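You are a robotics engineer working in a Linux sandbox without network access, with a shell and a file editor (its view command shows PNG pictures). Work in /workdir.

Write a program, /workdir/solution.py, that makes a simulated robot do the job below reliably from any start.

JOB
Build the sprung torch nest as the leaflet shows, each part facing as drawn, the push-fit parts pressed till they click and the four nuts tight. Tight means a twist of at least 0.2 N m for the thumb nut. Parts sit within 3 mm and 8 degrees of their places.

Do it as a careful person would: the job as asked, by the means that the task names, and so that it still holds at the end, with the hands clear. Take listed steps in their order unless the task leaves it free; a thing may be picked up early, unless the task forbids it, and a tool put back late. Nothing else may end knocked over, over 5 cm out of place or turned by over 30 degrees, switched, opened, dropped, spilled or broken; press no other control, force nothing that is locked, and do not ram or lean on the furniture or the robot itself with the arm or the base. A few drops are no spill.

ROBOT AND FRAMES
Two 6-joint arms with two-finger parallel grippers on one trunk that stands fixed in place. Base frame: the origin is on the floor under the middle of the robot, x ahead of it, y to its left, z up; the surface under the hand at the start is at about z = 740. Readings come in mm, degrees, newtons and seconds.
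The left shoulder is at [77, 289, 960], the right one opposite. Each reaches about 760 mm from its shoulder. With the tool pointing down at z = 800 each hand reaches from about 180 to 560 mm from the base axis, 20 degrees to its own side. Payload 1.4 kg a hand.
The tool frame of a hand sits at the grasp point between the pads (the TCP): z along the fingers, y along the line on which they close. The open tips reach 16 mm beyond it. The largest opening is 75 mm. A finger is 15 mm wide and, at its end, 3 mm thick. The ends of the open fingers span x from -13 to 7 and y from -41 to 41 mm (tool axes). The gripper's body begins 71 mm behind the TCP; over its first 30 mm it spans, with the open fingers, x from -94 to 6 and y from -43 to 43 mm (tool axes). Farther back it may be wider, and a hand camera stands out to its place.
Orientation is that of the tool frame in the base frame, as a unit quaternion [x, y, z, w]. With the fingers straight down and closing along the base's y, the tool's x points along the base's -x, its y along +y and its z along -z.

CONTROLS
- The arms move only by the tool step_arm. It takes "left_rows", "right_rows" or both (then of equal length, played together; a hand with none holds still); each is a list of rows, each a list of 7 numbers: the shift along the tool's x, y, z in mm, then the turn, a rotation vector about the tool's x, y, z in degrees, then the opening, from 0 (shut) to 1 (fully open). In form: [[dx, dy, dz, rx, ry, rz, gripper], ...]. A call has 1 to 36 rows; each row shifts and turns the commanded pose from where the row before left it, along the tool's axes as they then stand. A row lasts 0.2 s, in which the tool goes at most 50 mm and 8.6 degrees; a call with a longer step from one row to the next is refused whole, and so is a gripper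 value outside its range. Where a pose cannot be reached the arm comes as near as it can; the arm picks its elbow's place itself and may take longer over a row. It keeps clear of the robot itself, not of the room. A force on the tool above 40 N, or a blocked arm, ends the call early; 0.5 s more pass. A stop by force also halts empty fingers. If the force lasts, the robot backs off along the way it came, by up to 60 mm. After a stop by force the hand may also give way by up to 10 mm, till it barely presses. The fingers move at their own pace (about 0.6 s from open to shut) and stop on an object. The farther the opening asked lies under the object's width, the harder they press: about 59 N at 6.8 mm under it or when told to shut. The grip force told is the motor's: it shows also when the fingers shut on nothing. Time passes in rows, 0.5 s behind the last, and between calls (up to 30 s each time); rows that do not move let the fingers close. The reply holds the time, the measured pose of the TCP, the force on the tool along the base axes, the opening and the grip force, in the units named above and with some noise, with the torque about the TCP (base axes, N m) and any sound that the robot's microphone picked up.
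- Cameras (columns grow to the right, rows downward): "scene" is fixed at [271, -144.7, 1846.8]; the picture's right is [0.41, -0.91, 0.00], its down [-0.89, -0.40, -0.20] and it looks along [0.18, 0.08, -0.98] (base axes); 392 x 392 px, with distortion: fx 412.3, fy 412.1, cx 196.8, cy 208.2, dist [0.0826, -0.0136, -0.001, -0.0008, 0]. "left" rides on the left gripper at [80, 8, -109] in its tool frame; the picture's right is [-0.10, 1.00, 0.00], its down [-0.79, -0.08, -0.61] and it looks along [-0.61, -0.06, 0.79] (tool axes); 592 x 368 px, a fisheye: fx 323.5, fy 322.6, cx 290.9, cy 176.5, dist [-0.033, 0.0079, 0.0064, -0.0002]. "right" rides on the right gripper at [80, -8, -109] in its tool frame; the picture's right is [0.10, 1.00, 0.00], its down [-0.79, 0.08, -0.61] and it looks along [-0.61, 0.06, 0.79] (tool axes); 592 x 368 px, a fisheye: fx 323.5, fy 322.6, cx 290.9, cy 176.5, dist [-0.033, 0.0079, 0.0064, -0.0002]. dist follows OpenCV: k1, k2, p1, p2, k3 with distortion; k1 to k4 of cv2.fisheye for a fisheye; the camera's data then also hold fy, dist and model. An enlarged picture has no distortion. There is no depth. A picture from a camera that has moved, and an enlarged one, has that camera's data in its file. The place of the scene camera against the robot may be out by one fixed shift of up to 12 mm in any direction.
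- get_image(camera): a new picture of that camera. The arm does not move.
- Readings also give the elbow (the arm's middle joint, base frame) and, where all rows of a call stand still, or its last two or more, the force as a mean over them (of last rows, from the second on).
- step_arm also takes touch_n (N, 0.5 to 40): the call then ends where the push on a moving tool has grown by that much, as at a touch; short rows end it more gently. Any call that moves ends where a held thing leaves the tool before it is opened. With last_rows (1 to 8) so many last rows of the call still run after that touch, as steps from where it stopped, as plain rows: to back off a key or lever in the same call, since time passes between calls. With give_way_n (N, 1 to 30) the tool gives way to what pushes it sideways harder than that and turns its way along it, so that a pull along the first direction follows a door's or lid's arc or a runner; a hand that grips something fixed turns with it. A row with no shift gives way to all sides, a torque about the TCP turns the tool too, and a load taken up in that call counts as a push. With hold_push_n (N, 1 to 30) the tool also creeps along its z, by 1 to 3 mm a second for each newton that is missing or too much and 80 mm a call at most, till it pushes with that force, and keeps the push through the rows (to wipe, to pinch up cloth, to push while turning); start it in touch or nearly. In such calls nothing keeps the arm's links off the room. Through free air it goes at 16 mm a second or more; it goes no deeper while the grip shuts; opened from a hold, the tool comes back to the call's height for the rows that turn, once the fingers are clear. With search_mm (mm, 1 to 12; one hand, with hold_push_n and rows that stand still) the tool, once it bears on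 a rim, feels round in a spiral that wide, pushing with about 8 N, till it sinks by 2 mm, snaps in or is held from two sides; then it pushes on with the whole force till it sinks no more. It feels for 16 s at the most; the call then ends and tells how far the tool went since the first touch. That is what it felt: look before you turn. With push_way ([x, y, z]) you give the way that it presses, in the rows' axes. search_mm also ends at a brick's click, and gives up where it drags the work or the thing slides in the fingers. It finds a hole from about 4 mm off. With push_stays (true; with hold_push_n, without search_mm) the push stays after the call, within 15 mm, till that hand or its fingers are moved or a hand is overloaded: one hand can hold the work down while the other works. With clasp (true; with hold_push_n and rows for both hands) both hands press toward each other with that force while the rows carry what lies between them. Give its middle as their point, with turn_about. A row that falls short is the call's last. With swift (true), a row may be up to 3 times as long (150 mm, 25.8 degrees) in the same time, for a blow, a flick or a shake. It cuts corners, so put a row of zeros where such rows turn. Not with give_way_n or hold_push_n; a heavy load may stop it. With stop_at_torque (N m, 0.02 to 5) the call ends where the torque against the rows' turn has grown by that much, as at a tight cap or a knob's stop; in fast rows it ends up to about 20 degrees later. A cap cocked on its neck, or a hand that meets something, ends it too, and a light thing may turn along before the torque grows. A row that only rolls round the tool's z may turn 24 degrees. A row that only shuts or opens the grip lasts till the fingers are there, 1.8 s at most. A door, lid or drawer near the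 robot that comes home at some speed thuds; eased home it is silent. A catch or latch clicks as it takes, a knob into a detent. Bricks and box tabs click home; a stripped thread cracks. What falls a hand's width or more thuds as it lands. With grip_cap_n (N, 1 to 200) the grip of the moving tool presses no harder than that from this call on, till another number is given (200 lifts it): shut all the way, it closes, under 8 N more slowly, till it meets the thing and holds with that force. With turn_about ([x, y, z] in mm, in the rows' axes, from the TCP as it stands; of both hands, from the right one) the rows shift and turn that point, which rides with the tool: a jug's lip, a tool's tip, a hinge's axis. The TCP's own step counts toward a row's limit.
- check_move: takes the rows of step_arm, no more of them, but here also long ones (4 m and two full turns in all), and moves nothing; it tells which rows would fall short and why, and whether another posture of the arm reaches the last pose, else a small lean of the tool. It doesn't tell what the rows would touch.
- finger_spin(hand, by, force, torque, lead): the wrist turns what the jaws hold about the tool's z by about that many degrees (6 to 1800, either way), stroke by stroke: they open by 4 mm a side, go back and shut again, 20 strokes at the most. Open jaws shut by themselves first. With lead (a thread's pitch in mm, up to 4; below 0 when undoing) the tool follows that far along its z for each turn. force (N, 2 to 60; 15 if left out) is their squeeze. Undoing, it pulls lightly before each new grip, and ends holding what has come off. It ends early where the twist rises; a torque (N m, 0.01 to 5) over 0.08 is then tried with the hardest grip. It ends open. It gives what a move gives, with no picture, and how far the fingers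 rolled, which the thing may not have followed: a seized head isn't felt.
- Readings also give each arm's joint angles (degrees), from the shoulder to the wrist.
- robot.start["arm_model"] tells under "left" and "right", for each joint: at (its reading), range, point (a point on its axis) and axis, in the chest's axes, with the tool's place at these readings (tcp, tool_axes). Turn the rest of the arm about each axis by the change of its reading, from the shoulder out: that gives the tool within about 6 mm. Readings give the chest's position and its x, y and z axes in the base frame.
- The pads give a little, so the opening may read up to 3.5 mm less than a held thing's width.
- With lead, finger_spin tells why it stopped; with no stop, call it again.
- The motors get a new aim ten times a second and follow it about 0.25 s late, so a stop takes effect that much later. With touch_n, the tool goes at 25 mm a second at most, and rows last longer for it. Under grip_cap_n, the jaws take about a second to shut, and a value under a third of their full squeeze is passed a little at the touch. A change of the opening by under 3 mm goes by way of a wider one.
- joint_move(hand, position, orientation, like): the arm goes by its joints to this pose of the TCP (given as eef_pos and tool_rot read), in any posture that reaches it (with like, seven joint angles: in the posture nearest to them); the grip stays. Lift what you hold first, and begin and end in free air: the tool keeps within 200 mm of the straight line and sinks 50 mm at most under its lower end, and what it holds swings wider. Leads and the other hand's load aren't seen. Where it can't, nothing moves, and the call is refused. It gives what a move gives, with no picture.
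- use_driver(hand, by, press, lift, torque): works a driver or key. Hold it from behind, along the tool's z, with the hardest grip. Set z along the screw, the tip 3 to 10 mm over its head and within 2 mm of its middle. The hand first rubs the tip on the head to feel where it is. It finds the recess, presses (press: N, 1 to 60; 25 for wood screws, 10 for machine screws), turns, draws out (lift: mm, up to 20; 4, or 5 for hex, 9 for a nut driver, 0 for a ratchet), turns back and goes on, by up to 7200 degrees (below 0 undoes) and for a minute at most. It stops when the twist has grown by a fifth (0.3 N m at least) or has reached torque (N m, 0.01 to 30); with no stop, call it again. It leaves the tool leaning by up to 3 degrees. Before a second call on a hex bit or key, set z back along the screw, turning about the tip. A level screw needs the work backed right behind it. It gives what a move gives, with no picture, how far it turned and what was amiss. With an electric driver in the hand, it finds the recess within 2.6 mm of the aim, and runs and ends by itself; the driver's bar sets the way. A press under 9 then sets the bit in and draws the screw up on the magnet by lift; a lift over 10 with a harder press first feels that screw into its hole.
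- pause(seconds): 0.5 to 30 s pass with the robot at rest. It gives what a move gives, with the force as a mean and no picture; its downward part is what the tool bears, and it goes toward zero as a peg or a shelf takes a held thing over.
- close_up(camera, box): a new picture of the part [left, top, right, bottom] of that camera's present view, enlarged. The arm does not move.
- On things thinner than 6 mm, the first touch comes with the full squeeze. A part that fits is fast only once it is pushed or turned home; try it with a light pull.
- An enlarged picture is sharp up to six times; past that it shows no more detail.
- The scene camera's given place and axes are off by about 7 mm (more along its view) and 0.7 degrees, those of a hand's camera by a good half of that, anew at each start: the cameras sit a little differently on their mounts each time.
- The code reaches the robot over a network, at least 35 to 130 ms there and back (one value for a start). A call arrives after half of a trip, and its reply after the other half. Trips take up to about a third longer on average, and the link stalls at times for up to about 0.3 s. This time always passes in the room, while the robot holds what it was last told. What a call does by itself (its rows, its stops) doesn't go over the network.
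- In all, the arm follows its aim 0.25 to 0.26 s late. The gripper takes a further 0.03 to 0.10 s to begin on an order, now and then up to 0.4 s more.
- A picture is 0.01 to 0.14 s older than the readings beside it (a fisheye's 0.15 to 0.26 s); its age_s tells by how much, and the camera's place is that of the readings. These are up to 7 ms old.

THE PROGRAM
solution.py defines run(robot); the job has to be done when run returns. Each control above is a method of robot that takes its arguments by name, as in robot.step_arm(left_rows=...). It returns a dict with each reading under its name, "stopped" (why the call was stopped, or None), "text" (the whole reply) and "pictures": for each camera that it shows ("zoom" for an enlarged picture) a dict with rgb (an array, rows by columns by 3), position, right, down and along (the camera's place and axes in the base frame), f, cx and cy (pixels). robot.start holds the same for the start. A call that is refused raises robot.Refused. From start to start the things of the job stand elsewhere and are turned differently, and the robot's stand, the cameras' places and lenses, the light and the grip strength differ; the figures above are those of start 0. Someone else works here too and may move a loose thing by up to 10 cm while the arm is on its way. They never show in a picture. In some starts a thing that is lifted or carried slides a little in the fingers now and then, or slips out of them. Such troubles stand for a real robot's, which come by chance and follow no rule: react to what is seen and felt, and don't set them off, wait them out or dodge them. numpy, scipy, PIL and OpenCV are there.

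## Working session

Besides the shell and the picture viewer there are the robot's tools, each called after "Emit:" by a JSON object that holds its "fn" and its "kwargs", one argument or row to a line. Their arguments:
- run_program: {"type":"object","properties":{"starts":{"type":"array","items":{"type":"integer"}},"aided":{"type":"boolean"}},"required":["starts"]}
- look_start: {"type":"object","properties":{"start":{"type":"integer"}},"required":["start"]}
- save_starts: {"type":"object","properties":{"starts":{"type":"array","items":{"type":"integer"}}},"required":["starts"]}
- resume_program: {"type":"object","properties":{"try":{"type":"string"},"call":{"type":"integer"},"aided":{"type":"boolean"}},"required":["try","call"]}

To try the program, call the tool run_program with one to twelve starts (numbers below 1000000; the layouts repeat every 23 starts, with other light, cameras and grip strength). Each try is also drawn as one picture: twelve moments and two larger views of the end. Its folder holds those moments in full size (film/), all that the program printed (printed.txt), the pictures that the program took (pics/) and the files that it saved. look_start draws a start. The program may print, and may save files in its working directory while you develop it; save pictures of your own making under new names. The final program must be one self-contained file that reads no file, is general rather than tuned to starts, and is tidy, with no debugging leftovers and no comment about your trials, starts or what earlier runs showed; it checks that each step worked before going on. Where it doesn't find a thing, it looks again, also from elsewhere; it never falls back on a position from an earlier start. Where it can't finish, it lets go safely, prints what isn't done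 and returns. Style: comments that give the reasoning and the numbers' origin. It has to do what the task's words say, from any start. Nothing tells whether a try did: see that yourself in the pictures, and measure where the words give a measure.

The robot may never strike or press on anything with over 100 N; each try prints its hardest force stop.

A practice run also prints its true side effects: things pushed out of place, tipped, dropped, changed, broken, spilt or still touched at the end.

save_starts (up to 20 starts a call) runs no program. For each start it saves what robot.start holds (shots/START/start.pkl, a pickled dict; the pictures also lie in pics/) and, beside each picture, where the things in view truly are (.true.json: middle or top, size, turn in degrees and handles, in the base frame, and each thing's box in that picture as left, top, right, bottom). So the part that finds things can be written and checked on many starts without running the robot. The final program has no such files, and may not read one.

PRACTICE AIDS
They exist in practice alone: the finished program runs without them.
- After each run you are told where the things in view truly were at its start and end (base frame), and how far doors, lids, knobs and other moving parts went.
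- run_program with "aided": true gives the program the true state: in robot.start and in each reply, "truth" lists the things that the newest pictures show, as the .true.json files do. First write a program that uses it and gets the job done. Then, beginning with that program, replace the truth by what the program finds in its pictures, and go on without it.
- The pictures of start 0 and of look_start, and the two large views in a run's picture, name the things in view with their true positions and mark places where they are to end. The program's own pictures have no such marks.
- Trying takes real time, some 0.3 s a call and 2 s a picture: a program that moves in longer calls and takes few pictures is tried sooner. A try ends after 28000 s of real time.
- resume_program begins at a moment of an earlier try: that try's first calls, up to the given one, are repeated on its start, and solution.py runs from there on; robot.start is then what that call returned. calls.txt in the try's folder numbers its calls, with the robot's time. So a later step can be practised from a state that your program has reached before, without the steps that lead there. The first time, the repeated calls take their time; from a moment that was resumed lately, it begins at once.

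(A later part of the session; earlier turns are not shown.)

```bash
cd /workdir; cat src/50_arm.py src/60_world.py
```

```text
# ---------------------------------------------------------------- driving a soft arm

class Trouble(Exception):
    """A step did not work out; the message says what was seen or felt."""


class Slipped(Trouble):
    """The held part has left the fingers."""


def blend(A, B, s):
    """The pose at the share s of the straight way from A to B."""
    return pose(A[:3, 3] + s * (B[:3, 3] - A[:3, 3]), A[:3, :3] @ turn(s * unturn(inv(A) @ B)))


def heard(reply):
    return [line[6:].strip() for line in reply["text"].splitlines() if line.startswith("heard:")]


class Arm(Limb):
    """Each joint is a spring behind dry friction: it trails its command by a fixed angle in the
    way that it last moved, and bends under load. The commands make up for both."""
    DRAG = np.radians([0.25, 0.8, 0.5, 0.35, 0.3, 0.25])    # command less reading in slow free moves
    STUCK = np.radians([0.3, 1.15, 0.7, 0.55, 0.5, 0.3])    # what it takes to start a joint from rest
    LEAST = np.radians([0.025, 0.03, 0.04, 0.06, 0.08, 0.15])   # turns that shift the tool by 0.25 mm
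    JITTER = np.r_[[0.55] * 3, np.radians([0.1] * 3)]        # scatter of where a call ends
    STIFF = np.array([80e3, 80e3, 80e3, 10e3, 10e3, 10e3])  # N mm a radian, from pressing on the bench
    FULL = 75.0                                             # the largest opening

    def __init__(self, robot, side, belief):
        super().__init__(side, robot.start, belief)
        self.robot, self.reply = robot, robot.start
        self.aim, self.way = self.q.copy(), np.zeros(6)
        self.trail = np.r_[np.zeros(6), self.DRAG]          # each joint's bias and drag, as learnt so far
        self.doubt = np.diag(np.r_[np.radians([0.15] * 6), 0.3 * self.DRAG] ** 2)
        self.opening = self.width = min(self.FULL, robot.start[side + "_gripper_width"])
        self.bend = np.zeros(6)                             # the part of the command that bears a load
        self.sounds = []

    def take(self, reply):
        q = self.links.solve(self.read_pose(reply))
        self.belief.fade(self, norm(q - self.q))
        self.reply, self.q, self.width = reply, q, reply[self.side + "_gripper_width"]

    def send(self, aims, openings, **options):
        """Plays joint commands, one a row; a step beyond a row's 50 mm or 8.6 degrees is split."""
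        rows, ends = [], []
        A = self.links.chain(self.aim)[0]
        for aim, opening in zip(aims, openings):
            start, step = ends[-1] if ends else self.aim, six(inv(A) @ self.links.chain(aim)[0])
            parts = math.ceil(max(norm(step[:3]) / 46, math.degrees(norm(step[3:])) / 8, 1e-9))
            for k in range(1, parts + 1):
                ends.append(start + (aim - start) * k / parts)
                B = self.links.chain(ends[-1])[0]
                step, A = six(inv(A) @ B), B
                rows.append([*step[:3].tolist(), *np.degrees(step[3:]).tolist(), float(opening) / self.FULL])
        for i in range(0, len(rows), 36):
            reply = self.robot.step_arm(**{self.side + "_rows": rows[i:i + 36]}, **options)
            self.aim, self.opening = ends[i:i + 36][-1], rows[i:i + 36][-1][6] * self.FULL
            self.take(reply)
            self.sounds += heard(reply)
            if reply["stopped"]:
                self.aim, self.bend = self.q.copy(), np.zeros(6)
                raise Trouble(reply["stopped"])
            if "out of reach" in reply["text"]:
                # The command stays where the arm got to, which only the reading tells.
                self.aim, self.bend = self.q + self.trail[:6] + self.way * self.trail[6:], np.zeros(6)
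                raise Trouble(f"the {self.side} arm fell short")

    def commands(self, path, force=(0, 0, 0), torque=(0, 0, 0), start=None):
        """Commands that lead the joints along a path, while the tool comes to exert a force and torque."""
        aims, last, aim = [], (self.q if start is None else start).copy(), self.aim - self.bend
        bend = self.links.chain(path[-1])[1].T @ np.r_[force, torque] / self.STIFF
        for k, q in enumerate(path, 1):
            goes = np.abs(q - last) > self.LEAST
            self.way = np.where(goes, np.sign(q - last), self.way)
            aim = np.where(goes, q + self.trail[:6] + self.way * self.trail[6:], aim)
            last = np.where(goes, q, last)
            aims.append(aim + self.bend + (bend - self.bend) * k / len(path))
        self.bend = bend
        return aims

    def follow(self, path, opening=None, wait=0, free=True, **load):
        """Moves through joint readings, one a row. In free air the joints' trailing is learnt anew."""
        before = self.q
        aims = self.commands(path, **load)
        aims += aims[-1:] * wait
        self.send(aims, [self.opening if opening is None else opening] * len(aims))
        if free:
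            self.learn_trail(before, np.vstack([before, path])[-5:][0])

    def learn_trail(self, before, recent):
        """A Kalman step from the joints that were sliding when the move ended."""
        self.doubt[:6, :6] += np.diag((0.2 * self.DRAG) ** 2) * min(1, 0.1 + norm(self.q - before))
        slid = (self.q - recent) * self.way > 3 * self.LEAST
        H = np.c_[np.eye(6), np.diag(self.way)][slid]
        spread = np.linalg.pinv(self.links.chain(self.q)[1])[slid] * self.JITTER
        noise = spread @ spread.T + np.diag((0.15 * self.DRAG[slid]) ** 2)
        gain = self.doubt @ H.T @ np.linalg.inv(H @ self.doubt @ H.T + noise)
        self.trail += gain @ ((self.aim - self.bend - self.q)[slid] - H @ self.trail)
        self.doubt -= gain @ H @ self.doubt

    def inch(self, dq, rows=2):
        """Turns only the joints that dq names; the others rest in the middle of their friction."""
        way, middle = np.sign(dq), self.q + self.trail[:6]
        start = np.where((way == 0) & (self.way == 0), self.aim, middle + way * self.STUCK)
        start = np.where((way == self.way) & (way * (self.aim - start) > 0), self.aim, start)
        self.way, self.bend = way, np.zeros(6)
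        self.send([start + dq * k / rows for k in range(rows + 1)], [self.opening] * (rows + 1))

    def rates(self, P):
        """How a point of the room that rides with the tool moves with each joint, mm a radian."""
        J = self.links.chain(self.q)[1]
        return J[:3] + np.cross(J[3:].T, P - self.tool()[:3, 3]).T

    def line(self, goal, pace, start=None):
        """Joints along the straight way of the tool to goal, pace mm a row."""
        start = self.tool() if start is None else start
        step = six(inv(start) @ goal)
        n = math.ceil(max(norm(step[:3]), 300 * norm(step[3:]), 1e-9) / pace)
        return self.joints(np.array([blend(start, goal, k / n) for k in range(1, n + 1)]))

    def miss(self, goal):
        """How far the tool is from goal, with half a finger's length of leverage on its turn."""
        step = six(inv(self.tool()) @ goal)
        return norm(step[:3]) + 30 * norm(step[3:])

    def set_opening(self, opening):
        self.send([self.aim], [opening])

    def ease(self):
        """Takes the load off the joints where they stand, so that the hand won't jump when it lets go."""
        self.bend, self.way = np.zeros(6), np.zeros(6)
        self.send([self.q + self.trail[:6]], [self.opening])
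# ---------------------------------------------------------------- the bench, and plans to move things on it

class Thing:
    """A part. Its pose T is in the frame of its host: None for the room, else the base or the plate."""

    def __init__(self, kind, T):
        self.kind, self.T, self.host = kind, T, None
        self.looked_at = False          # till then its place is rough and its facing unknown


class Leg:
    """One carry: the arm, its pose in the part's frame, the opening that the part takes up, the turn
    that the closing fingers give the part, and its pose at the end, in its host's frame if this is the last."""

    def __init__(self, arm, grasp, width, skew, end, last):
        self.arm, self.grasp, self.width, self.skew, self.end, self.last = arm, grasp, width, skew, end, last


def parking(side):
    """High beside the shoulder, where a resting hand is out of the other's way."""
    return pose((300, 270 if side == "left" else -270, 990), attitude(0, 8))


def excess(x, scale):
    return (np.maximum(x, 0) / scale) ** 2


class Bench:
    PLAY_OPEN, PLAY_RELEASE = 6.0, 3.5      # mm between a pad and the part, before a grasp and after it
    HOVER = 22.0                            # mm above a grasp from where the part is looked at

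    def __init__(self, arms, belief):
        self.arms, self.belief = arms, belief
        self.things, self.strangers = [], []
        self.fence = None

    def frame(self, host):
        return np.eye(4) if host is None else self.belief.base() if host == "base" else self.where(host)

    def where(self, thing):
        return self.frame(thing.host) @ thing.T

    def loose(self, kind):
        return [t for t in self.things if t.kind is kind and t.host is None]

    def standing(self, skip=None):
        """Shape and pose of everything on the bench."""
        return [(BASE, self.belief.base())] + [(t.kind.shape, self.where(t)) for t in self.things + self.strangers if t is not skip]

    def fence_in(self):
        """Walls and other people's things lie outside the outline of the kit and the shoulders."""
        P = [arm.links.foot[:2] for arm in self.arms]
        for shape, T in [(BASE, self.belief.base())] + [(t.kind.shape, self.where(t)) for t in self.things]:
            P += list(apply(T, np.vstack(shape.skins)[::5])[:, :2])
        self.fence = ConvexHull(np.array(P)).equations.astype(np.float32)

    def beyond(self, P):
        return (P[..., :2] @ self.fence[:, :2].T + self.fence[:, 2]).max(-1)

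    def gaps(self, P, skip=None, far=30.0):
        """Each point's distance from the bench and from what stands on it, up to far. Things count as
        solid down to the bench, so the way straight up from a free place is free too."""
        flat = P.reshape(-1, 3)
        gap = np.minimum(flat[:, 2] - TABLE, far)
        for shape, T in self.standing(skip):
            prisms = np.array(shape.prisms)
            extent = (np.hypot(np.abs(prisms[:, 0]) + prisms[:, 2], np.abs(prisms[:, 1]) + prisms[:, 3]) + prisms[:, 4]).max() + far
            near = np.flatnonzero(flat[:, 2] < T[2, 3] + prisms[:, 5].max() + far)
            near = near[(np.abs(flat[near, :2] - T[:2, 3]) < extent).all(1)]
            X, Y, Z = apply(inv(T), flat[near]).T
            for x, y, hx, hy, r, top in prisms:
                aside = np.hypot(np.maximum(np.abs(X - x) - hx, 0), np.maximum(np.abs(Y - y) - hy, 0)) - r
                gap[near] = np.minimum(gap[near], np.hypot(np.maximum(aside, 0), np.maximum(Z - top, 0)))
        return gap.reshape(P.shape[:-1])

    def strain(self, arm, poses):
        """A cost for each tool pose from the arm's posture alone; infinite where it can't be taken."""
        q = arm.joints(poses)
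        room, angles = Links.room(q), np.degrees(q)
        # A straight elbow places poorly, and the calibration holds best with the wrist near its middle.
        cost = 1.5 * excess(12 - room, 12) + 3 * excess(50 - angles[..., 2], 40)
        cost += excess(np.abs(angles[..., 4]), 70) + excess(np.abs(angles[..., 5]), 150)
        other = parking("right" if arm.side == "left" else "left")[:2, 3]
        for point in ((0, 0, 0, 1), (80, 0, -109, 1), (-44, 0, -240, 1)):      # TCP, camera, wrist
            p = poses @ np.array(point)
            room = np.minimum(room, np.minimum(p[..., 0] - 185, np.linalg.norm(p[..., :2] - other, axis=-1) - 170))
        return np.where(room > 0, cost, np.inf)

    def crowding(self, poses, opening, skip):
        """A cost for each of a list of tool poses from how near the hand comes to things."""
        points = hand_points(opening)
        P = points @ poses[:, :3, :3].transpose(0, 2, 1).astype(np.float32) + poses[:, None, :3, 3].astype(np.float32)
        # The fingertips are placed to a millimetre or two, the rest of the hand is known less well.
        need = np.minimum(10, 0.06 * np.linalg.norm(points - PINCH, axis=1))
        spare = (self.gaps(P, skip, 18) - need).min(1)
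        cost = 2 * excess(7 - spare, 7) + excess(self.beyond(P[:, ::7]).max(1) - 15, 12)
        return np.where(spare > -0.5, cost, np.inf)

    def options(self, kind, T, rise, wanted=True, play=None, skip=None):
        """The cost of every wanted grasp [arm, tilt, heading] of a part at T, from which the hand also has
        to rise by so much. With play, the hand's room among the things counts too."""
        poses = T @ kind.grasps
        high = poses.copy()
        high[..., 2, 3] += rise
        cost = np.array([np.maximum(self.strain(arm, poses), self.strain(arm, high)) for arm in self.arms])
        cost = np.where(wanted, cost + excess(TILTS - 25, 30)[:, None] + excess(10 - TILTS, 20)[:, None], np.inf)
        widths = np.where(np.isnan(kind.widths), np.nanmin(kind.widths), kind.widths)
        for width in np.unique(widths) if play else ():
            pick = np.isfinite(cost).any(0) & (widths == width)
            if pick.any():
                cost[:, pick] += self.crowding(poses[pick], min(Arm.FULL, width + 2 * play), skip)
        return cost

    def plan(self, thing, seat, host, spin_cost=0):
        """The next carry that brings a loose thing to its seat: straight there if one grasp suits both
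        ends well, else to a free spot where it can be taken anew, turned or by the other arm."""
        kind, free = thing.kind, not (thing.kind.faced and thing.looked_at)
        allowed = np.isfinite(kind.widths) | free
        # Where the arm can't square up to a far box, the closing fingers turn the box to suit them.
        for skew in (0,) if kind.round or free else (0, 12, -12, 24, -24, 35, -35):
            play = self.PLAY_OPEN + kind.radius * math.sin(math.radians(abs(skew))) * (kind is not PLATE) / 2
            take = self.options(kind, thing.T @ pose(yaw=skew), self.HOVER, allowed, play, thing)
            if take.min() < 9:
                break
        if kind in (PLATE, SENSOR):     # their lengthwise grasps are the less sure
            take = take + 3 * (HEADINGS % 180 == 0) * (not free)
        give = self.options(kind, self.frame(host) @ seat, kind.depth + 15, allowed, self.PLAY_RELEASE, thing) + spin_cost
        direct = take + (give.min(2, keepdims=True) if free else give)
        a, t, h = np.unravel_index(direct.argmin(), direct.shape)
        twist = HEADINGS[give[a, t].argmin()] - HEADINGS[h] if free else 0
        cost, choice = direct.min(), (a, t, h, seat @ pose(yaw=twist), True)
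        detour = 3.0                    # a second grasp costs time and is one more chance of a slip
        if np.isfinite(take.min()) and cost > take.min() + give.min() + detour:
            staged, first = self.stage(thing, take, give, free)
            if staged + detour < cost:
                cost, choice = staged, first
        if not np.isfinite(cost):
            raise Trouble(f"no hand can bring the {kind.name} to its place")
        a, t, h, end, last = choice
        return Leg(self.arms[a], kind.grasps[t, h], kind.widths[h] if np.isfinite(kind.widths[h]) else np.nanmax(kind.widths), skew, end, last)

    def stage(self, thing, take, give, free):
        """The best carry to a free spot, with the cost of both carries."""
        kind = thing.kind
        ends = [c.min(2, keepdims=True) + 0 * HEADINGS if free else c for c in (take, give)]

        def both_legs(there):
            return (ends[0] + there).min() + (ends[1] + there).min()

        grid = np.array([(x, y, TABLE) for x in range(300, 580, 25) for y in range(-350, 351, 25)], float)
        spots = []
        for p, room in zip(grid, self.elbow_room(grid, thing)):
            if room > min(kind.radius, 50) + 12:
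                there = self.options(kind, pose(p), self.HOVER)
                cramped = excess(kind.radius + 60 - room, 40) + norm(p - thing.T[:3, 3]) / 1000
                spots += [(both_legs(np.roll(there, -k, 2)) + cramped, cramped, p, k) for k in range(1 if free else len(HEADINGS))]
        best, tried = (np.inf, None), 0
        for rough, cramped, p, k in sorted(spots, key=lambda s: s[0]):
            if rough >= best[0] or tried >= (25 if best[1] else 150):
                break
            T = pose(p, yaw=HEADINGS[k])
            if self.elbow_room(apply(T, kind.shape.edges[::12, :3]), thing).min() < 12:
                continue
            tried += 1
            there = self.options(kind, T, self.HOVER, np.isfinite(ends).any(0), self.PLAY_OPEN, thing)
            if both_legs(there) + cramped < best[0]:
                a, t, h = np.unravel_index((ends[0] + there).argmin(), there.shape)
                first = take[a, t].argmin() if free else h
                best = both_legs(there) + cramped, (a, t, first, T @ pose(yaw=HEADINGS[h] - HEADINGS[first]), False)
        return best

    def elbow_room(self, P, skip):
        """How far each point lies, seen from above, from the other things and inside the fence."""
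        room = -self.beyond(P) + 15
        for shape, T in self.standing(skip):
            X, Y, _ = apply(inv(T), P).T
            for x, y, hx, hy, r, _ in shape.prisms:
                room = np.minimum(room, np.hypot(np.maximum(np.abs(X - x) - hx, 0), np.maximum(np.abs(Y - y) - hy, 0)) - r)
        return room

    def route(self, arm, goal, opening, held=None, grip=None):
        """Joints, one set a row, that take the hand up, across at the lowest clear height and down to goal."""
        points = hand_points(opening)
        if held:
            r, steps = held.kind.radius, np.linspace(-1, 1, 3 + int(held.kind.radius / 5))
            disc = [(r * x, r * y, z) for x in steps for y in steps for z in (0, held.kind.height) if math.hypot(x, y) <= 1]
            points = np.vstack([points, apply(grip, disc)])
        start, last = arm.tool(), arm.joints(goal[None])[0]
        if Links.room(last) < -2:
            raise Trouble(f"a pose is out of the {arm.side} arm's reach")
        for z in np.arange(min(start[2, 3], goal[2, 3]), TABLE + 330, 15):
            tops = [shifted(T, UP * max(0, z - T[2, 3])) for T in (start, goal)]
            a, b = np.clip(arm.joints(np.array(tops)), Links.LOW, Links.HIGH)
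            way = max(norm(tops[1][:3, 3] - tops[0][:3, 3]), 330 * np.abs(b - a).max())
            poses = np.array([arm.tool(q) for q in np.linspace(a, b, 2 + int(way / 12))])
            # The arm cuts corners and sags on the way: it needs up to 20 mm more room between the ends.
            ends = np.minimum(np.arange(len(poses)), np.arange(len(poses))[::-1])
            if self.fence is None or (self.gaps(np.array([apply(T, points) for T in poses]), held).min(1) >= np.minimum(20, 4 + 5 * ends)).all():
                break
        up = np.clip(arm.line(tops[0], 18), Links.LOW - 0.05, Links.HIGH + 0.05) if tops[0][2, 3] > start[2, 3] + 1 else np.zeros((0, 6))
        down = np.clip(arm.line(goal, 18, tops[1]), Links.LOW - 0.05, Links.HIGH + 0.05) if tops[1][2, 3] > goal[2, 3] + 1 else last[None]
        s = np.linspace(0, 1, 3 + int(way / 32))[1:, None]
        return np.vstack([up, a + (b - a) * (s + s * s * (3 - 2 * s)) / 2, down])
```

```bash
cd /workdir; cat src/70_see.py
```

```text
# ---------------------------------------------------------------- finding things

def likeness(hues, hue):
    """How well colours match a part's, 0 to 1. A colour is given against the bench's as the
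    logarithms of red over green, of blue over green, and of green."""
    red, blue, bright = np.moveaxis(hues, -1, 0)
    if hue is None:                     # white: 0.06 redder than the mint bench, and no darker
        return np.clip((red - 0.02) / 0.025, 0, 1) * np.clip((bright + 0.25) / 0.2, 0, 1) * (red < 0.2) * (blue > -0.08)
    off = np.abs(wrap(np.degrees(np.arctan2(blue, red)) - hue))
    band = 7 if -90 < hue < -60 else 14         # brass and yellow lie only 10 degrees apart
    return np.clip((np.hypot(red, blue) - 0.12) / 0.15, 0, 1) * np.clip(2 - 2 * off / band, 0, 1)


def bareness(hues):
    return np.clip((0.05 - hues[..., 0]) / 0.02, 0, 1) * (np.hypot(hues[..., 0], hues[..., 1]) < 0.1)


def log_colours(view):
    L = np.log(view.rgb + 8)
    return np.dstack([L[..., 0] - L[..., 1], L[..., 2] - L[..., 1], L[..., 1]])


class Shot:
    """A hand camera's whole picture, with the posture in which it was taken."""

    def __init__(self, arm, pic):
        self.arm, self.q, self.view = arm, arm.q.copy(), View(pic)
        self.fingers = gripper_shape(arm.width), inv(arm.mount())
        self.hidden = self.view.silhouette(*self.fingers, 5)

    def camera(self, x=None):
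        return self.arm.tool(self.q, x) @ self.arm.mount(x)

    def read(self, P, image):
        """An image's values where these points of the room show, and which of them do show."""
        Y = apply(inv(self.camera()), P)
        u = self.view.pixel(Y)
        shown = self.view.inside(u) & (Y[..., 2] > 20) & (View.sample(self.hidden.astype(np.uint8), u) == 0)
        return View.sample(image, u), shown

    def shows(self, shape, T):
        """The share of a thing's edges that lie in the picture and not behind the hand."""
        return self.read(apply(T, shape.edges[::20, :3]), self.view.rgb)[1].mean()

    def hues(self):
        """Colours against the bench's, which fills most of the space in front of the robot.
        Brightness is taken against the bench nearby, as lamps and shadows vary it."""
        hues = log_colours(self.view)
        values, shown = self.read(plane(300, 700, -300, 300, 12, 0), hues)
        hues -= np.median(values[shown], 0)
        bare = ((np.hypot(hues[..., 0], hues[..., 1]) < 0.05) & (hues[..., 2] > -0.5)).astype(np.float32)
        hues[..., 2] -= cv2.GaussianBlur(hues[..., 2] * bare, (0, 0), 15) / (cv2.GaussianBlur(bare, (0, 0), 15) + 0.01)
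        return hues

    def search(self, shape, T, span, cover=(), scales=(1,), best=2):
        """The best fit of a large thing that may be far from T."""
        fits, cover = [], [self.fingers] + [(s, inv(self.camera()) @ W) for s, W in cover]
        for scale in scales:
            start = inv(self.camera()) @ T
            start[:3, 3] *= scale
            fits += [refine([self.view], shape, S, [30, 30, 30, 6, 6, 6], cover, 8) for S in slide(self.view, shape, start, span, cover, best)]
        return max(fits, key=lambda f: f.share)


def plane(x0, x1, y0, y1, step, height):
    X, Y = np.meshgrid(np.arange(x0, x1, step), np.arange(y0, y1, step), indexing="ij")
    return np.stack([X, Y, np.full(X.shape, TABLE + height)], -1)


class Map:
    """The bench from above as a set of pictures shows it, as far as the arms reach."""
    CELL = 4.0
    AREA = (200, 840, -540, 440, CELL)

    def __init__(self, shots):
        self.shots, self.grid = shots, plane(*self.AREA, 0)
        self.hues, self.layers = [s.hues() for s in shots], {}

    def hide(self, shape, T):
        """What lies behind a large thing is unknown, not absent."""
        for shot in self.shots:
            shot.hidden |= shot.view.silhouette(shape, inv(shot.camera()) @ T, 2)
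        self.layers = {}

    def layer(self, height, measure):
        """The mean of a measure of colour over the pictures that show each cell; near ones count more."""
        if height not in self.layers:
            P = self.grid + UP * height
            reads = [s.read(P, hues) for s, hues in zip(self.shots, self.hues)]
            self.layers[height] = [(values, shown * 300 ** 2 / ((P - s.camera()[:3, 3]) ** 2).sum(-1))
                                   for s, (values, shown) in zip(self.shots, reads)]
        seen = self.layers[height]
        return (sum(measure(values) * w for values, w in seen) / (sum(w for _, w in seen) + 0.15)).astype(np.float32)

    def mean_over(self, layer, inside):
        """The layer's mean over the region inside(x, y) round each cell."""
        k = np.arange(-38, 39) * self.CELL
        region = inside(*np.meshgrid(k, k, indexing="ij")).astype(np.float32)
        return cv2.filter2D(layer, -1, region / region.sum(), borderType=cv2.BORDER_CONSTANT)

    @staticmethod
    def peaks(score, apart, most):
        tops = np.argwhere(score >= cv2.dilate(score, np.ones((apart, apart))))
        return sorted(map(tuple, tops), key=lambda k: -score[k])[:most]

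    def slabs(self, most):
        """Likely poses of the base and the plate: dark oblongs with bright bench round them."""
        dark = self.layer(8, lambda hues: np.clip(-(hues[..., 2] + 0.35) / 0.15, -1, 1))
        yaws, scores = np.arange(0, 180, 6), []
        for yaw in np.radians(yaws):
            def out(x, y):
                return np.maximum(np.abs(x * math.cos(yaw) + y * math.sin(yaw)) - 105, np.abs(y * math.cos(yaw) - x * math.sin(yaw)) - 50)
            scores.append(self.mean_over(dark, lambda x, y: out(x, y) < 0) - self.mean_over(dark, lambda x, y: np.abs(out(x, y) - 24) < 12))
        scores = np.array(scores)
        return [pose(self.grid[k], yaw=yaws[scores[(slice(None), *k)].argmax()]) for k in self.peaks(scores.max(0), 19, most)]

    def candidates(self, kind):
        """Likely places of a small part, best first: its colour stands there at all its heights,
        has bare bench round it and has the part's outline."""
        r = min(kind.radius, np.nanmin(kind.widths) / 2 + 2)
        inner = r - 7 if kind is RING else 0
        heights = {TUBE: (12, 22, 55, 95), BUSH: (12,), SWITCH: (6, 12)}.get(kind, [z for z in (6, 12, 22) if z < kind.height])
        layers = [self.layer(z, lambda hues: likeness(hues, kind.hue)) for z in heights]
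        score = np.min([self.mean_over(m, lambda x, y: (np.hypot(x, y) >= inner) & (np.hypot(x, y) <= r)) for m in layers], 0)
        alike, bare, known = (self.mean_over(m, lambda x, y: np.abs(np.hypot(x, y) - kind.radius - 16) < 8)
                              for m in (layers[0], self.layer(6, bareness), self.layer(6, lambda hues: 1)))
        score = (score - alike * (1.5 if kind is BUSH else 0.5)) * np.clip((bare / (known + 0.01) - 0.2) / 0.35, 0, 1)
        # Caps and washers of another kit have the springs' colours, but match their outline by 0.64 at most.
        least = {RED: 0.68, BLUE: 0.68, RING: 0.6, TUBE: 0.38, BUSH: 0.48}.get(kind, 0.3)
        found = [(self.overlap(kind, pose(self.grid[k])), k) for k in self.peaks(score, 1 + 2 * int(kind.radius / 3), len(kind.seats) + 4)
                 if score[k] > (0.45 if kind.hue is None else 0.18)]
        log(kind.name, [(round(float(m), 2), round(float(score[k]), 2), self.grid[k][:2]) for m, k in found])  #D
        return [pose(self.grid[k]) for match, k in sorted(found, key=lambda c: -c[0] ** 2 * score[c[1]]) if match > least]

    def overlap(self, kind, T):
        """How well a part's outline matches in the best three pictures that show it: the intersection
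        over the union with its colour or, for the tube, which is as white as the walls, its edges."""
        scores = []
        for shot, hues in zip(self.shots, self.hues):
            S = inv(shot.camera()) @ T
            mask = shot.view.silhouette(kind.shape, S)
            if mask.sum() < 60 or (mask & shot.hidden).sum() > 0.25 * mask.sum():
                continue
            if kind is TUBE:
                near = slide(shot.view, kind.shape, S, 8, [shot.fingers])[0]
                fit = refine([shot.view], kind.shape, near, [8, 8, 2, 1, 1, 0.1], [shot.fingers], 4, S)
                scores.append(fit.share * shot.shows(kind.shape, T))
                continue
            x, y, w, h = cv2.boundingRect(mask.astype(np.uint8))
            window = np.s_[max(0, y - 7):y + h + 7, max(0, x - 7):x + w + 7]
            colour = ((likeness(hues[window], kind.hue) > 0.4) & ~shot.hidden[window]).astype(np.float32)
            common = cv2.matchTemplate(colour, mask[y:y + h, x:x + w].astype(np.float32), cv2.TM_CCORR).max()
            scores.append(common / (mask.sum() + colour.sum() - common))
        return float(np.mean(sorted(scores)[-3:])) if scores else 0.3


class Eyes:
    # Viewpoints for the left hand (place, heading, tilt), mirrored for the right. They stay 190 mm over
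    # the bench and no farther out than the shoulders, as nothing is known yet of walls or tall things.
    TOUR = [((300, 240, 950), 0, 3), ((480, 240, 965), 0, 15), ((430, 170, 930), -45, 25), ((490, 60, 965), -15, 22), ((330, 50, 950), -15, 8)]
    DETOUR = [((285, 100, 930), -15, -12), ((400, 130, 930), 45, 8), ((530, 150, 930), 25, 15), ((530, 240, 930), -15, 8),
              ((430, 270, 940), -30, -5), ((330, 250, 930), -70, 0)]

    def __init__(self, robot, arms, bench, go):
        self.robot, self.arms, self.bench, self.belief, self.go = robot, arms, bench, bench.belief, go
        self.lens = {arm: View(robot.start["pictures"][arm.side]) for arm in arms}

    def shot(self, arm):
        return Shot(arm, self.robot.get_image(camera=arm.side)["pictures"][arm.side])

    def zoom(self, arm, P, margin):
        """An enlarged picture of these points of the room; 100 pixels give the most detail there is."""
        lens = self.lens[arm]
        u = lens.pixel(apply(inv(arm.camera()), P))
        side = int(np.clip(np.ptp(u, axis=0).max() + 2 * margin, 100, lens.size[1]))
        left, top = np.clip((u.min(0) + u.max(0) - side) / 2, 0, lens.size - side).astype(int).tolist()
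        return View(self.robot.close_up(camera=arm.side, box=[left, top, left + side, top + side])["pictures"]["zoom"])

    def cover(self, arm, skip=None, held=None, grip=None):
        """What may stand in front of a thing, in the camera's frame."""
        C = inv(arm.camera())
        others = [(shape, C @ T) for shape, T in self.bench.standing(held) if shape is not skip[0] or norm(T - skip[1]) > 1e-6]
        others = [(shape, T) for shape, T in others if norm(T[:3, 3]) < norm((C @ skip[1])[:3, 3]) + 130]
        return others + [(gripper_shape(arm.width), inv(arm.mount()))] + ([(held.kind.shape, inv(arm.mount()) @ grip)] if held else [])

    def tour(self, views):
        shots = []
        for arm, side in zip(self.arms, (1, -1)):
            for (x, y, z), heading, tilt in views:
                self.go(arm, pose((x, side * y, z), attitude(side * heading, tilt)), arm.FULL)
                shots.append(self.shot(arm))
        return shots

    def survey(self):
        """Calibrates both arms and finds the kit."""
        for arm in self.arms:
            view, fingers, T = self.lens[arm], gripper_shape(arm.width), inv(arm.mount())
            fits = [refine([view], fingers, S, [5, 5, 5, 0.3, 0.3, 0.3], (), 8, T) for S in slide(view, fingers, T, 35, (), 4)]
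            self.belief.learn(lambda x: inv(arm.mount(x)), max(fits, key=lambda f: f.share))
        shots = self.tour(self.TOUR)
        if not self.calibrate(shots):
            shots += self.tour(self.DETOUR)
            if not self.calibrate(shots):
                raise Trouble("the nest base is not to be seen")
        self.find_front(shots)
        if not self.take_stock(shots):
            self.take_stock(shots + self.tour(self.DETOUR))

    def learn_base(self, shot, fit, gate=40.0):
        return self.belief.learn(lambda x: inv(shot.camera(x)) @ self.belief.base(x), fit, gate)

    def calibrate(self, shots):
        """The base is a known shape on a level bench: each picture of it tells how that arm errs."""
        starts = []
        for arm in self.arms:
            own = [s for s in shots if s.arm is arm]
            tries = [(s, s.search(BASE, T, 40, scales=(0.93, 1, 1.07), best=1)) for T in Map(own).slabs(2)
                     for s in sorted(own, key=lambda s: -s.shows(BASE, T))[:2]]
            starts.append(max(tries, key=lambda t: t[1].share * t[0].shows(BASE, t[0].camera() @ t[1].T)))
        log('first fits', [f.share for _, f in starts])  #D
        if min(fit.share for _, fit in starts) < 0.6:           # the plate matches the base's edges by 0.45
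            return False
        self.belief.put_base(starts[0][0].camera() @ starts[0][1].T, Belief.LOOSE)
        for first, fit in starts:
            if abs(wrap(yaw_of(first.camera() @ fit.T) - yaw_of(self.belief.base()))) > 90:
                fit = first.search(BASE, first.camera() @ fit.T @ pose(yaw=180), 4, best=1)
            self.learn_base(first, fit)
            for shot in sorted((s for s in shots if s.arm is first.arm and s is not first), key=lambda s: -s.shows(BASE, self.belief.base())):
                self.belief.fade(shot.arm, math.inf)
                if shot.shows(BASE, self.belief.base()) > 0.6:
                    fit = shot.search(BASE, self.belief.base(), 25)
                    if fit.share > 0.55:
                        self.learn_base(shot, fit)
                    log('  base', shot.arm.side, round(fit.share, 2), round(self.belief.surprise))  #D
            self.belief.fade(first.arm, math.inf)
        return True

    def find_front(self, shots):
        """The front is the long side with the white label in its middle."""
        scores = []
        for B in (self.belief.base(), self.belief.base() @ pose(yaw=180)):
            ratios = []
            for shot in shots:
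                eye = apply(inv(B), shot.camera()[:3, 3]) - [0, -52, 8]
                values, shown = shot.read(apply(B, [(x, -52, z) for x in np.linspace(-80, 80, 41) for z in (5, 8, 11)]), shot.view.tint[..., 0].copy())
                if -eye[1] > 0.25 * norm(eye) and shown.mean() > 0.9:
                    values = values.reshape(41, 3).max(1)
                    ratios.append(np.median(values[15:26]) / np.median(np.r_[values[:8], values[-8:]]))
            scores.append(max(ratios) if ratios else 1.4)       # a side not seen may well be the one
        log('front', scores)  #D
        if scores[1] > scores[0]:
            self.belief.x[50] += math.pi

    def find_plate(self, chart):
        fits = []
        for T in chart.slabs(3):
            if norm(T[:3, 3] - self.belief.base()[:3, 3]) > 80:
                for shot in sorted(chart.shots, key=lambda s: -s.shows(PLATE.shape, T) / norm(s.camera()[:3, 3] - T[:3, 3]) ** 0.5)[:2]:
                    fits += [(shot, shot.search(PLATE.shape, T @ pose(yaw=a), 12, best=1)) for a in (0, 180)]
        shot, fit = max(fits, key=lambda f: f[1].share, default=(None, Fit(None)))
        if fit.share < 0.45:
            return []
        W = shot.camera() @ fit.T
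        return [pose((*W[:2, 3], TABLE), yaw=yaw_of(W) + (0 if big_boss_side(shot.view, fit.T) > 0 else 180))]

    def take_stock(self, shots):
        """Enters the parts that these pictures show and that aren't known yet. True if none is missing."""
        chart, things = Map(shots), self.bench.things
        for shape, T in self.bench.standing():
            if shape in (BASE, PLATE.shape, TUBE.shape):
                chart.hide(shape, T)
        for kind in (PLATE, TUBE, RING, SENSOR, SWITCH, BUFFER, RED, BLUE, NUT, BUSH):      # large ones hide small ones
            missing = len(kind.seats) - sum(t.kind is kind for t in things)
            for T in [] if not missing else self.find_plate(chart) if kind is PLATE else chart.candidates(kind):
                if missing and self.bench.gaps(T[None, :3, 3] + UP * 12)[0] > 8:
                    things.append(Thing(kind, T))
                    things[-1].looked_at = kind is PLATE
                    missing -= 1
                    if kind.radius > 19:
                        chart.hide(kind.shape, T)
        self.bench.fence_in()
        log('stock', [(t.kind.name, t.T[:2, 3]) for t in things])  #D
        return len(things) == sum(len(kind.seats) for kind in LEAFLET)

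    def locate(self, arm, thing):
        """Measures a loose thing that the hand hovers over. False if it isn't where it should be."""
        kind, C = thing.kind, arm.camera()
        prior, cover = inv(C) @ thing.T, self.cover(arm, (kind.shape, thing.T))
        rough = 1 if not thing.looked_at else 0.5
        if kind is PLATE:
            view = self.shot(arm).view
        else:
            view = self.zoom(arm, apply(thing.T, np.vstack(kind.shape.skins)), 36 * rough)
        span = 32 * rough * view.focal[0] / View.BARE
        starts = []
        for yaw in range(0, 360, 15) if kind in (SWITCH, SENSOR) and not thing.looked_at else (0,):
            for scale in (0.95, 1, 1.05) if kind.round and not thing.looked_at else (1,):
                T = prior @ pose(yaw=yaw)
                T[:3, 3] *= scale
                starts += [(S, score, T) for S, score in slide(view, kind.shape, T, span, cover[-1:], 1, True, 18)]
        slack = [15, 15, 3, 1, 1, 10 if kind in (SWITCH, SENSOR, PLATE) else 0.1]
        fits = [refine([view], kind.shape, S, slack, cover, 4, pose(prior[:3, 3], T[:3, :3])) for S, _, T in sorted(starts, key=lambda s: -s[1])[:8]]
        fit = max(fits, key=lambda f: f.share)
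        W = C @ fit.T
        log('locate', kind.name, np.array([f.share for f in fits]), W[:3, 3] - thing.T[:3, 3], 'z', round(W[2, 3] - TABLE, 1), 'yaw', round(yaw_of(W)), 'lean', round(lean_of(W), 1))  #D
        show('locate', view, [(kind.shape, fit.T, cover)], dict(kind=kind.name, C=C, prior=prior, T=fit.T, width=arm.width, mount=arm.mount()))  #D
        if fit.share < 0.4:
            return False
        thing.T = pose(W[:3, 3], yaw=yaw_of(W) if kind in (SWITCH, SENSOR, PLATE) else yaw_of(thing.T))
        thing.looked_at = True
        return True

    def in_hand(self, arm, thing, grip, views=None):
        """Where the held thing sits in the tool's frame; it may have slid or swung between the pads."""
        kind, M = thing.kind, inv(arm.mount())
        views = views or [self.shot(arm).view if kind is PLATE else self.zoom(arm, apply(arm.tool() @ grip, np.vstack(kind.shape.skins)), 12)]
        cover = [(gripper_shape(arm.width), M)]
        slack = [3, 3, 3, 3, 3, 2 if kind in (SWITCH, SENSOR, PLATE) else 0.1]
        starts = [M @ grip] + slide(views[0], kind.shape, M @ grip, 10 * views[0].focal[0] / View.BARE, cover, 1)
        fit = max((refine(views, kind.shape, S, slack, cover, 3, M @ grip) for S in starts), key=lambda f: f.share)
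        log('in hand', kind.name, round(fit.share, 2), mmdeg(inv(grip) @ inv(M) @ fit.T))  #D
        show('hand', views[0], [(kind.shape, fit.T, cover)], dict(kind=kind.name, C=arm.camera(), prior=M @ grip, T=fit.T, width=arm.width, mount=arm.mount()))  #D
        return inv(M) @ fit.T if fit.share > 0.35 else None

    def sight(self, arm, host, spot, held=None, grip=None):
        """Measures the base, or the plate on it, from where the hand is, with a close look at spot.
        Gives the held thing's pose in the tool's frame."""
        shot, W = self.shot(arm), self.bench.frame(host)
        shape = BASE if host == "base" else host.kind.shape
        P = apply(W, spot)
        if held and held.kind is not PLATE:
            skin = np.vstack(held.kind.shape.skins)
            P = np.vstack([P, apply(arm.tool() @ grip, skin[skin[:, 2] < 40])])
        views = [self.zoom(arm, P, 12), shot.view]
        if held:
            grip = self.in_hand(arm, held, grip, views if held.kind.radius > 19 else views[:1])
            if grip is None:
                raise Slipped(f"the {held.kind.name} is not between the fingers")
        cover, prior = self.cover(arm, (shape, W), held, grip), inv(arm.camera()) @ W
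        starts = [prior] + slide(shot.view, shape, prior, 14, cover, 1)
        fit = max((refine(views[1:], shape, S, [6, 6, 4, 1.5, 1.5, 1.5], cover, 5, prior) for S in starts), key=lambda f: f.share)
        fit = refine(views, shape, fit.T, [6, 6, 4, 1.5, 1.5, 1.5], cover, 1.5, prior)
        log('sight', round(fit.share, 2), mmdeg(inv(prior) @ fit.T))  #D
        show('sight', views[1], [(shape, fit.T, cover)], dict(T=fit.T)); show('sightz', views[0], [(shape, fit.T, cover)])  #D
        if fit.share < 0.4:
            raise Trouble("the nest is not where it was")
        if host == "base":
            self.belief.loosen(0.3, 0.1)
            self.learn_base(shot, fit, math.inf)
            log('  surprise', round(self.belief.surprise), mmdeg(inv(inv(arm.camera()) @ self.belief.base()) @ fit.T))  #D
        else:
            host.T = inv(self.belief.base()) @ arm.camera() @ fit.T
        return grip


def big_boss_side(view, T):
    """Positive if the plate's wider boss is at +x of its pose T: only it is bright 19.5 mm from its middle."""
    a = np.linspace(0, 2 * math.pi, 24, endpoint=False)
    ring = np.c_[19.5 * np.cos(a), 19.5 * np.sin(a), np.full(24, 16.5)]
    right, left = (View.sample(view.tint, view.pixel(apply(T, ring + [x, 0, 0])))[:, 0] for x in (52, -52))
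    return np.percentile(right, 30) - np.percentile(left, 30)
```

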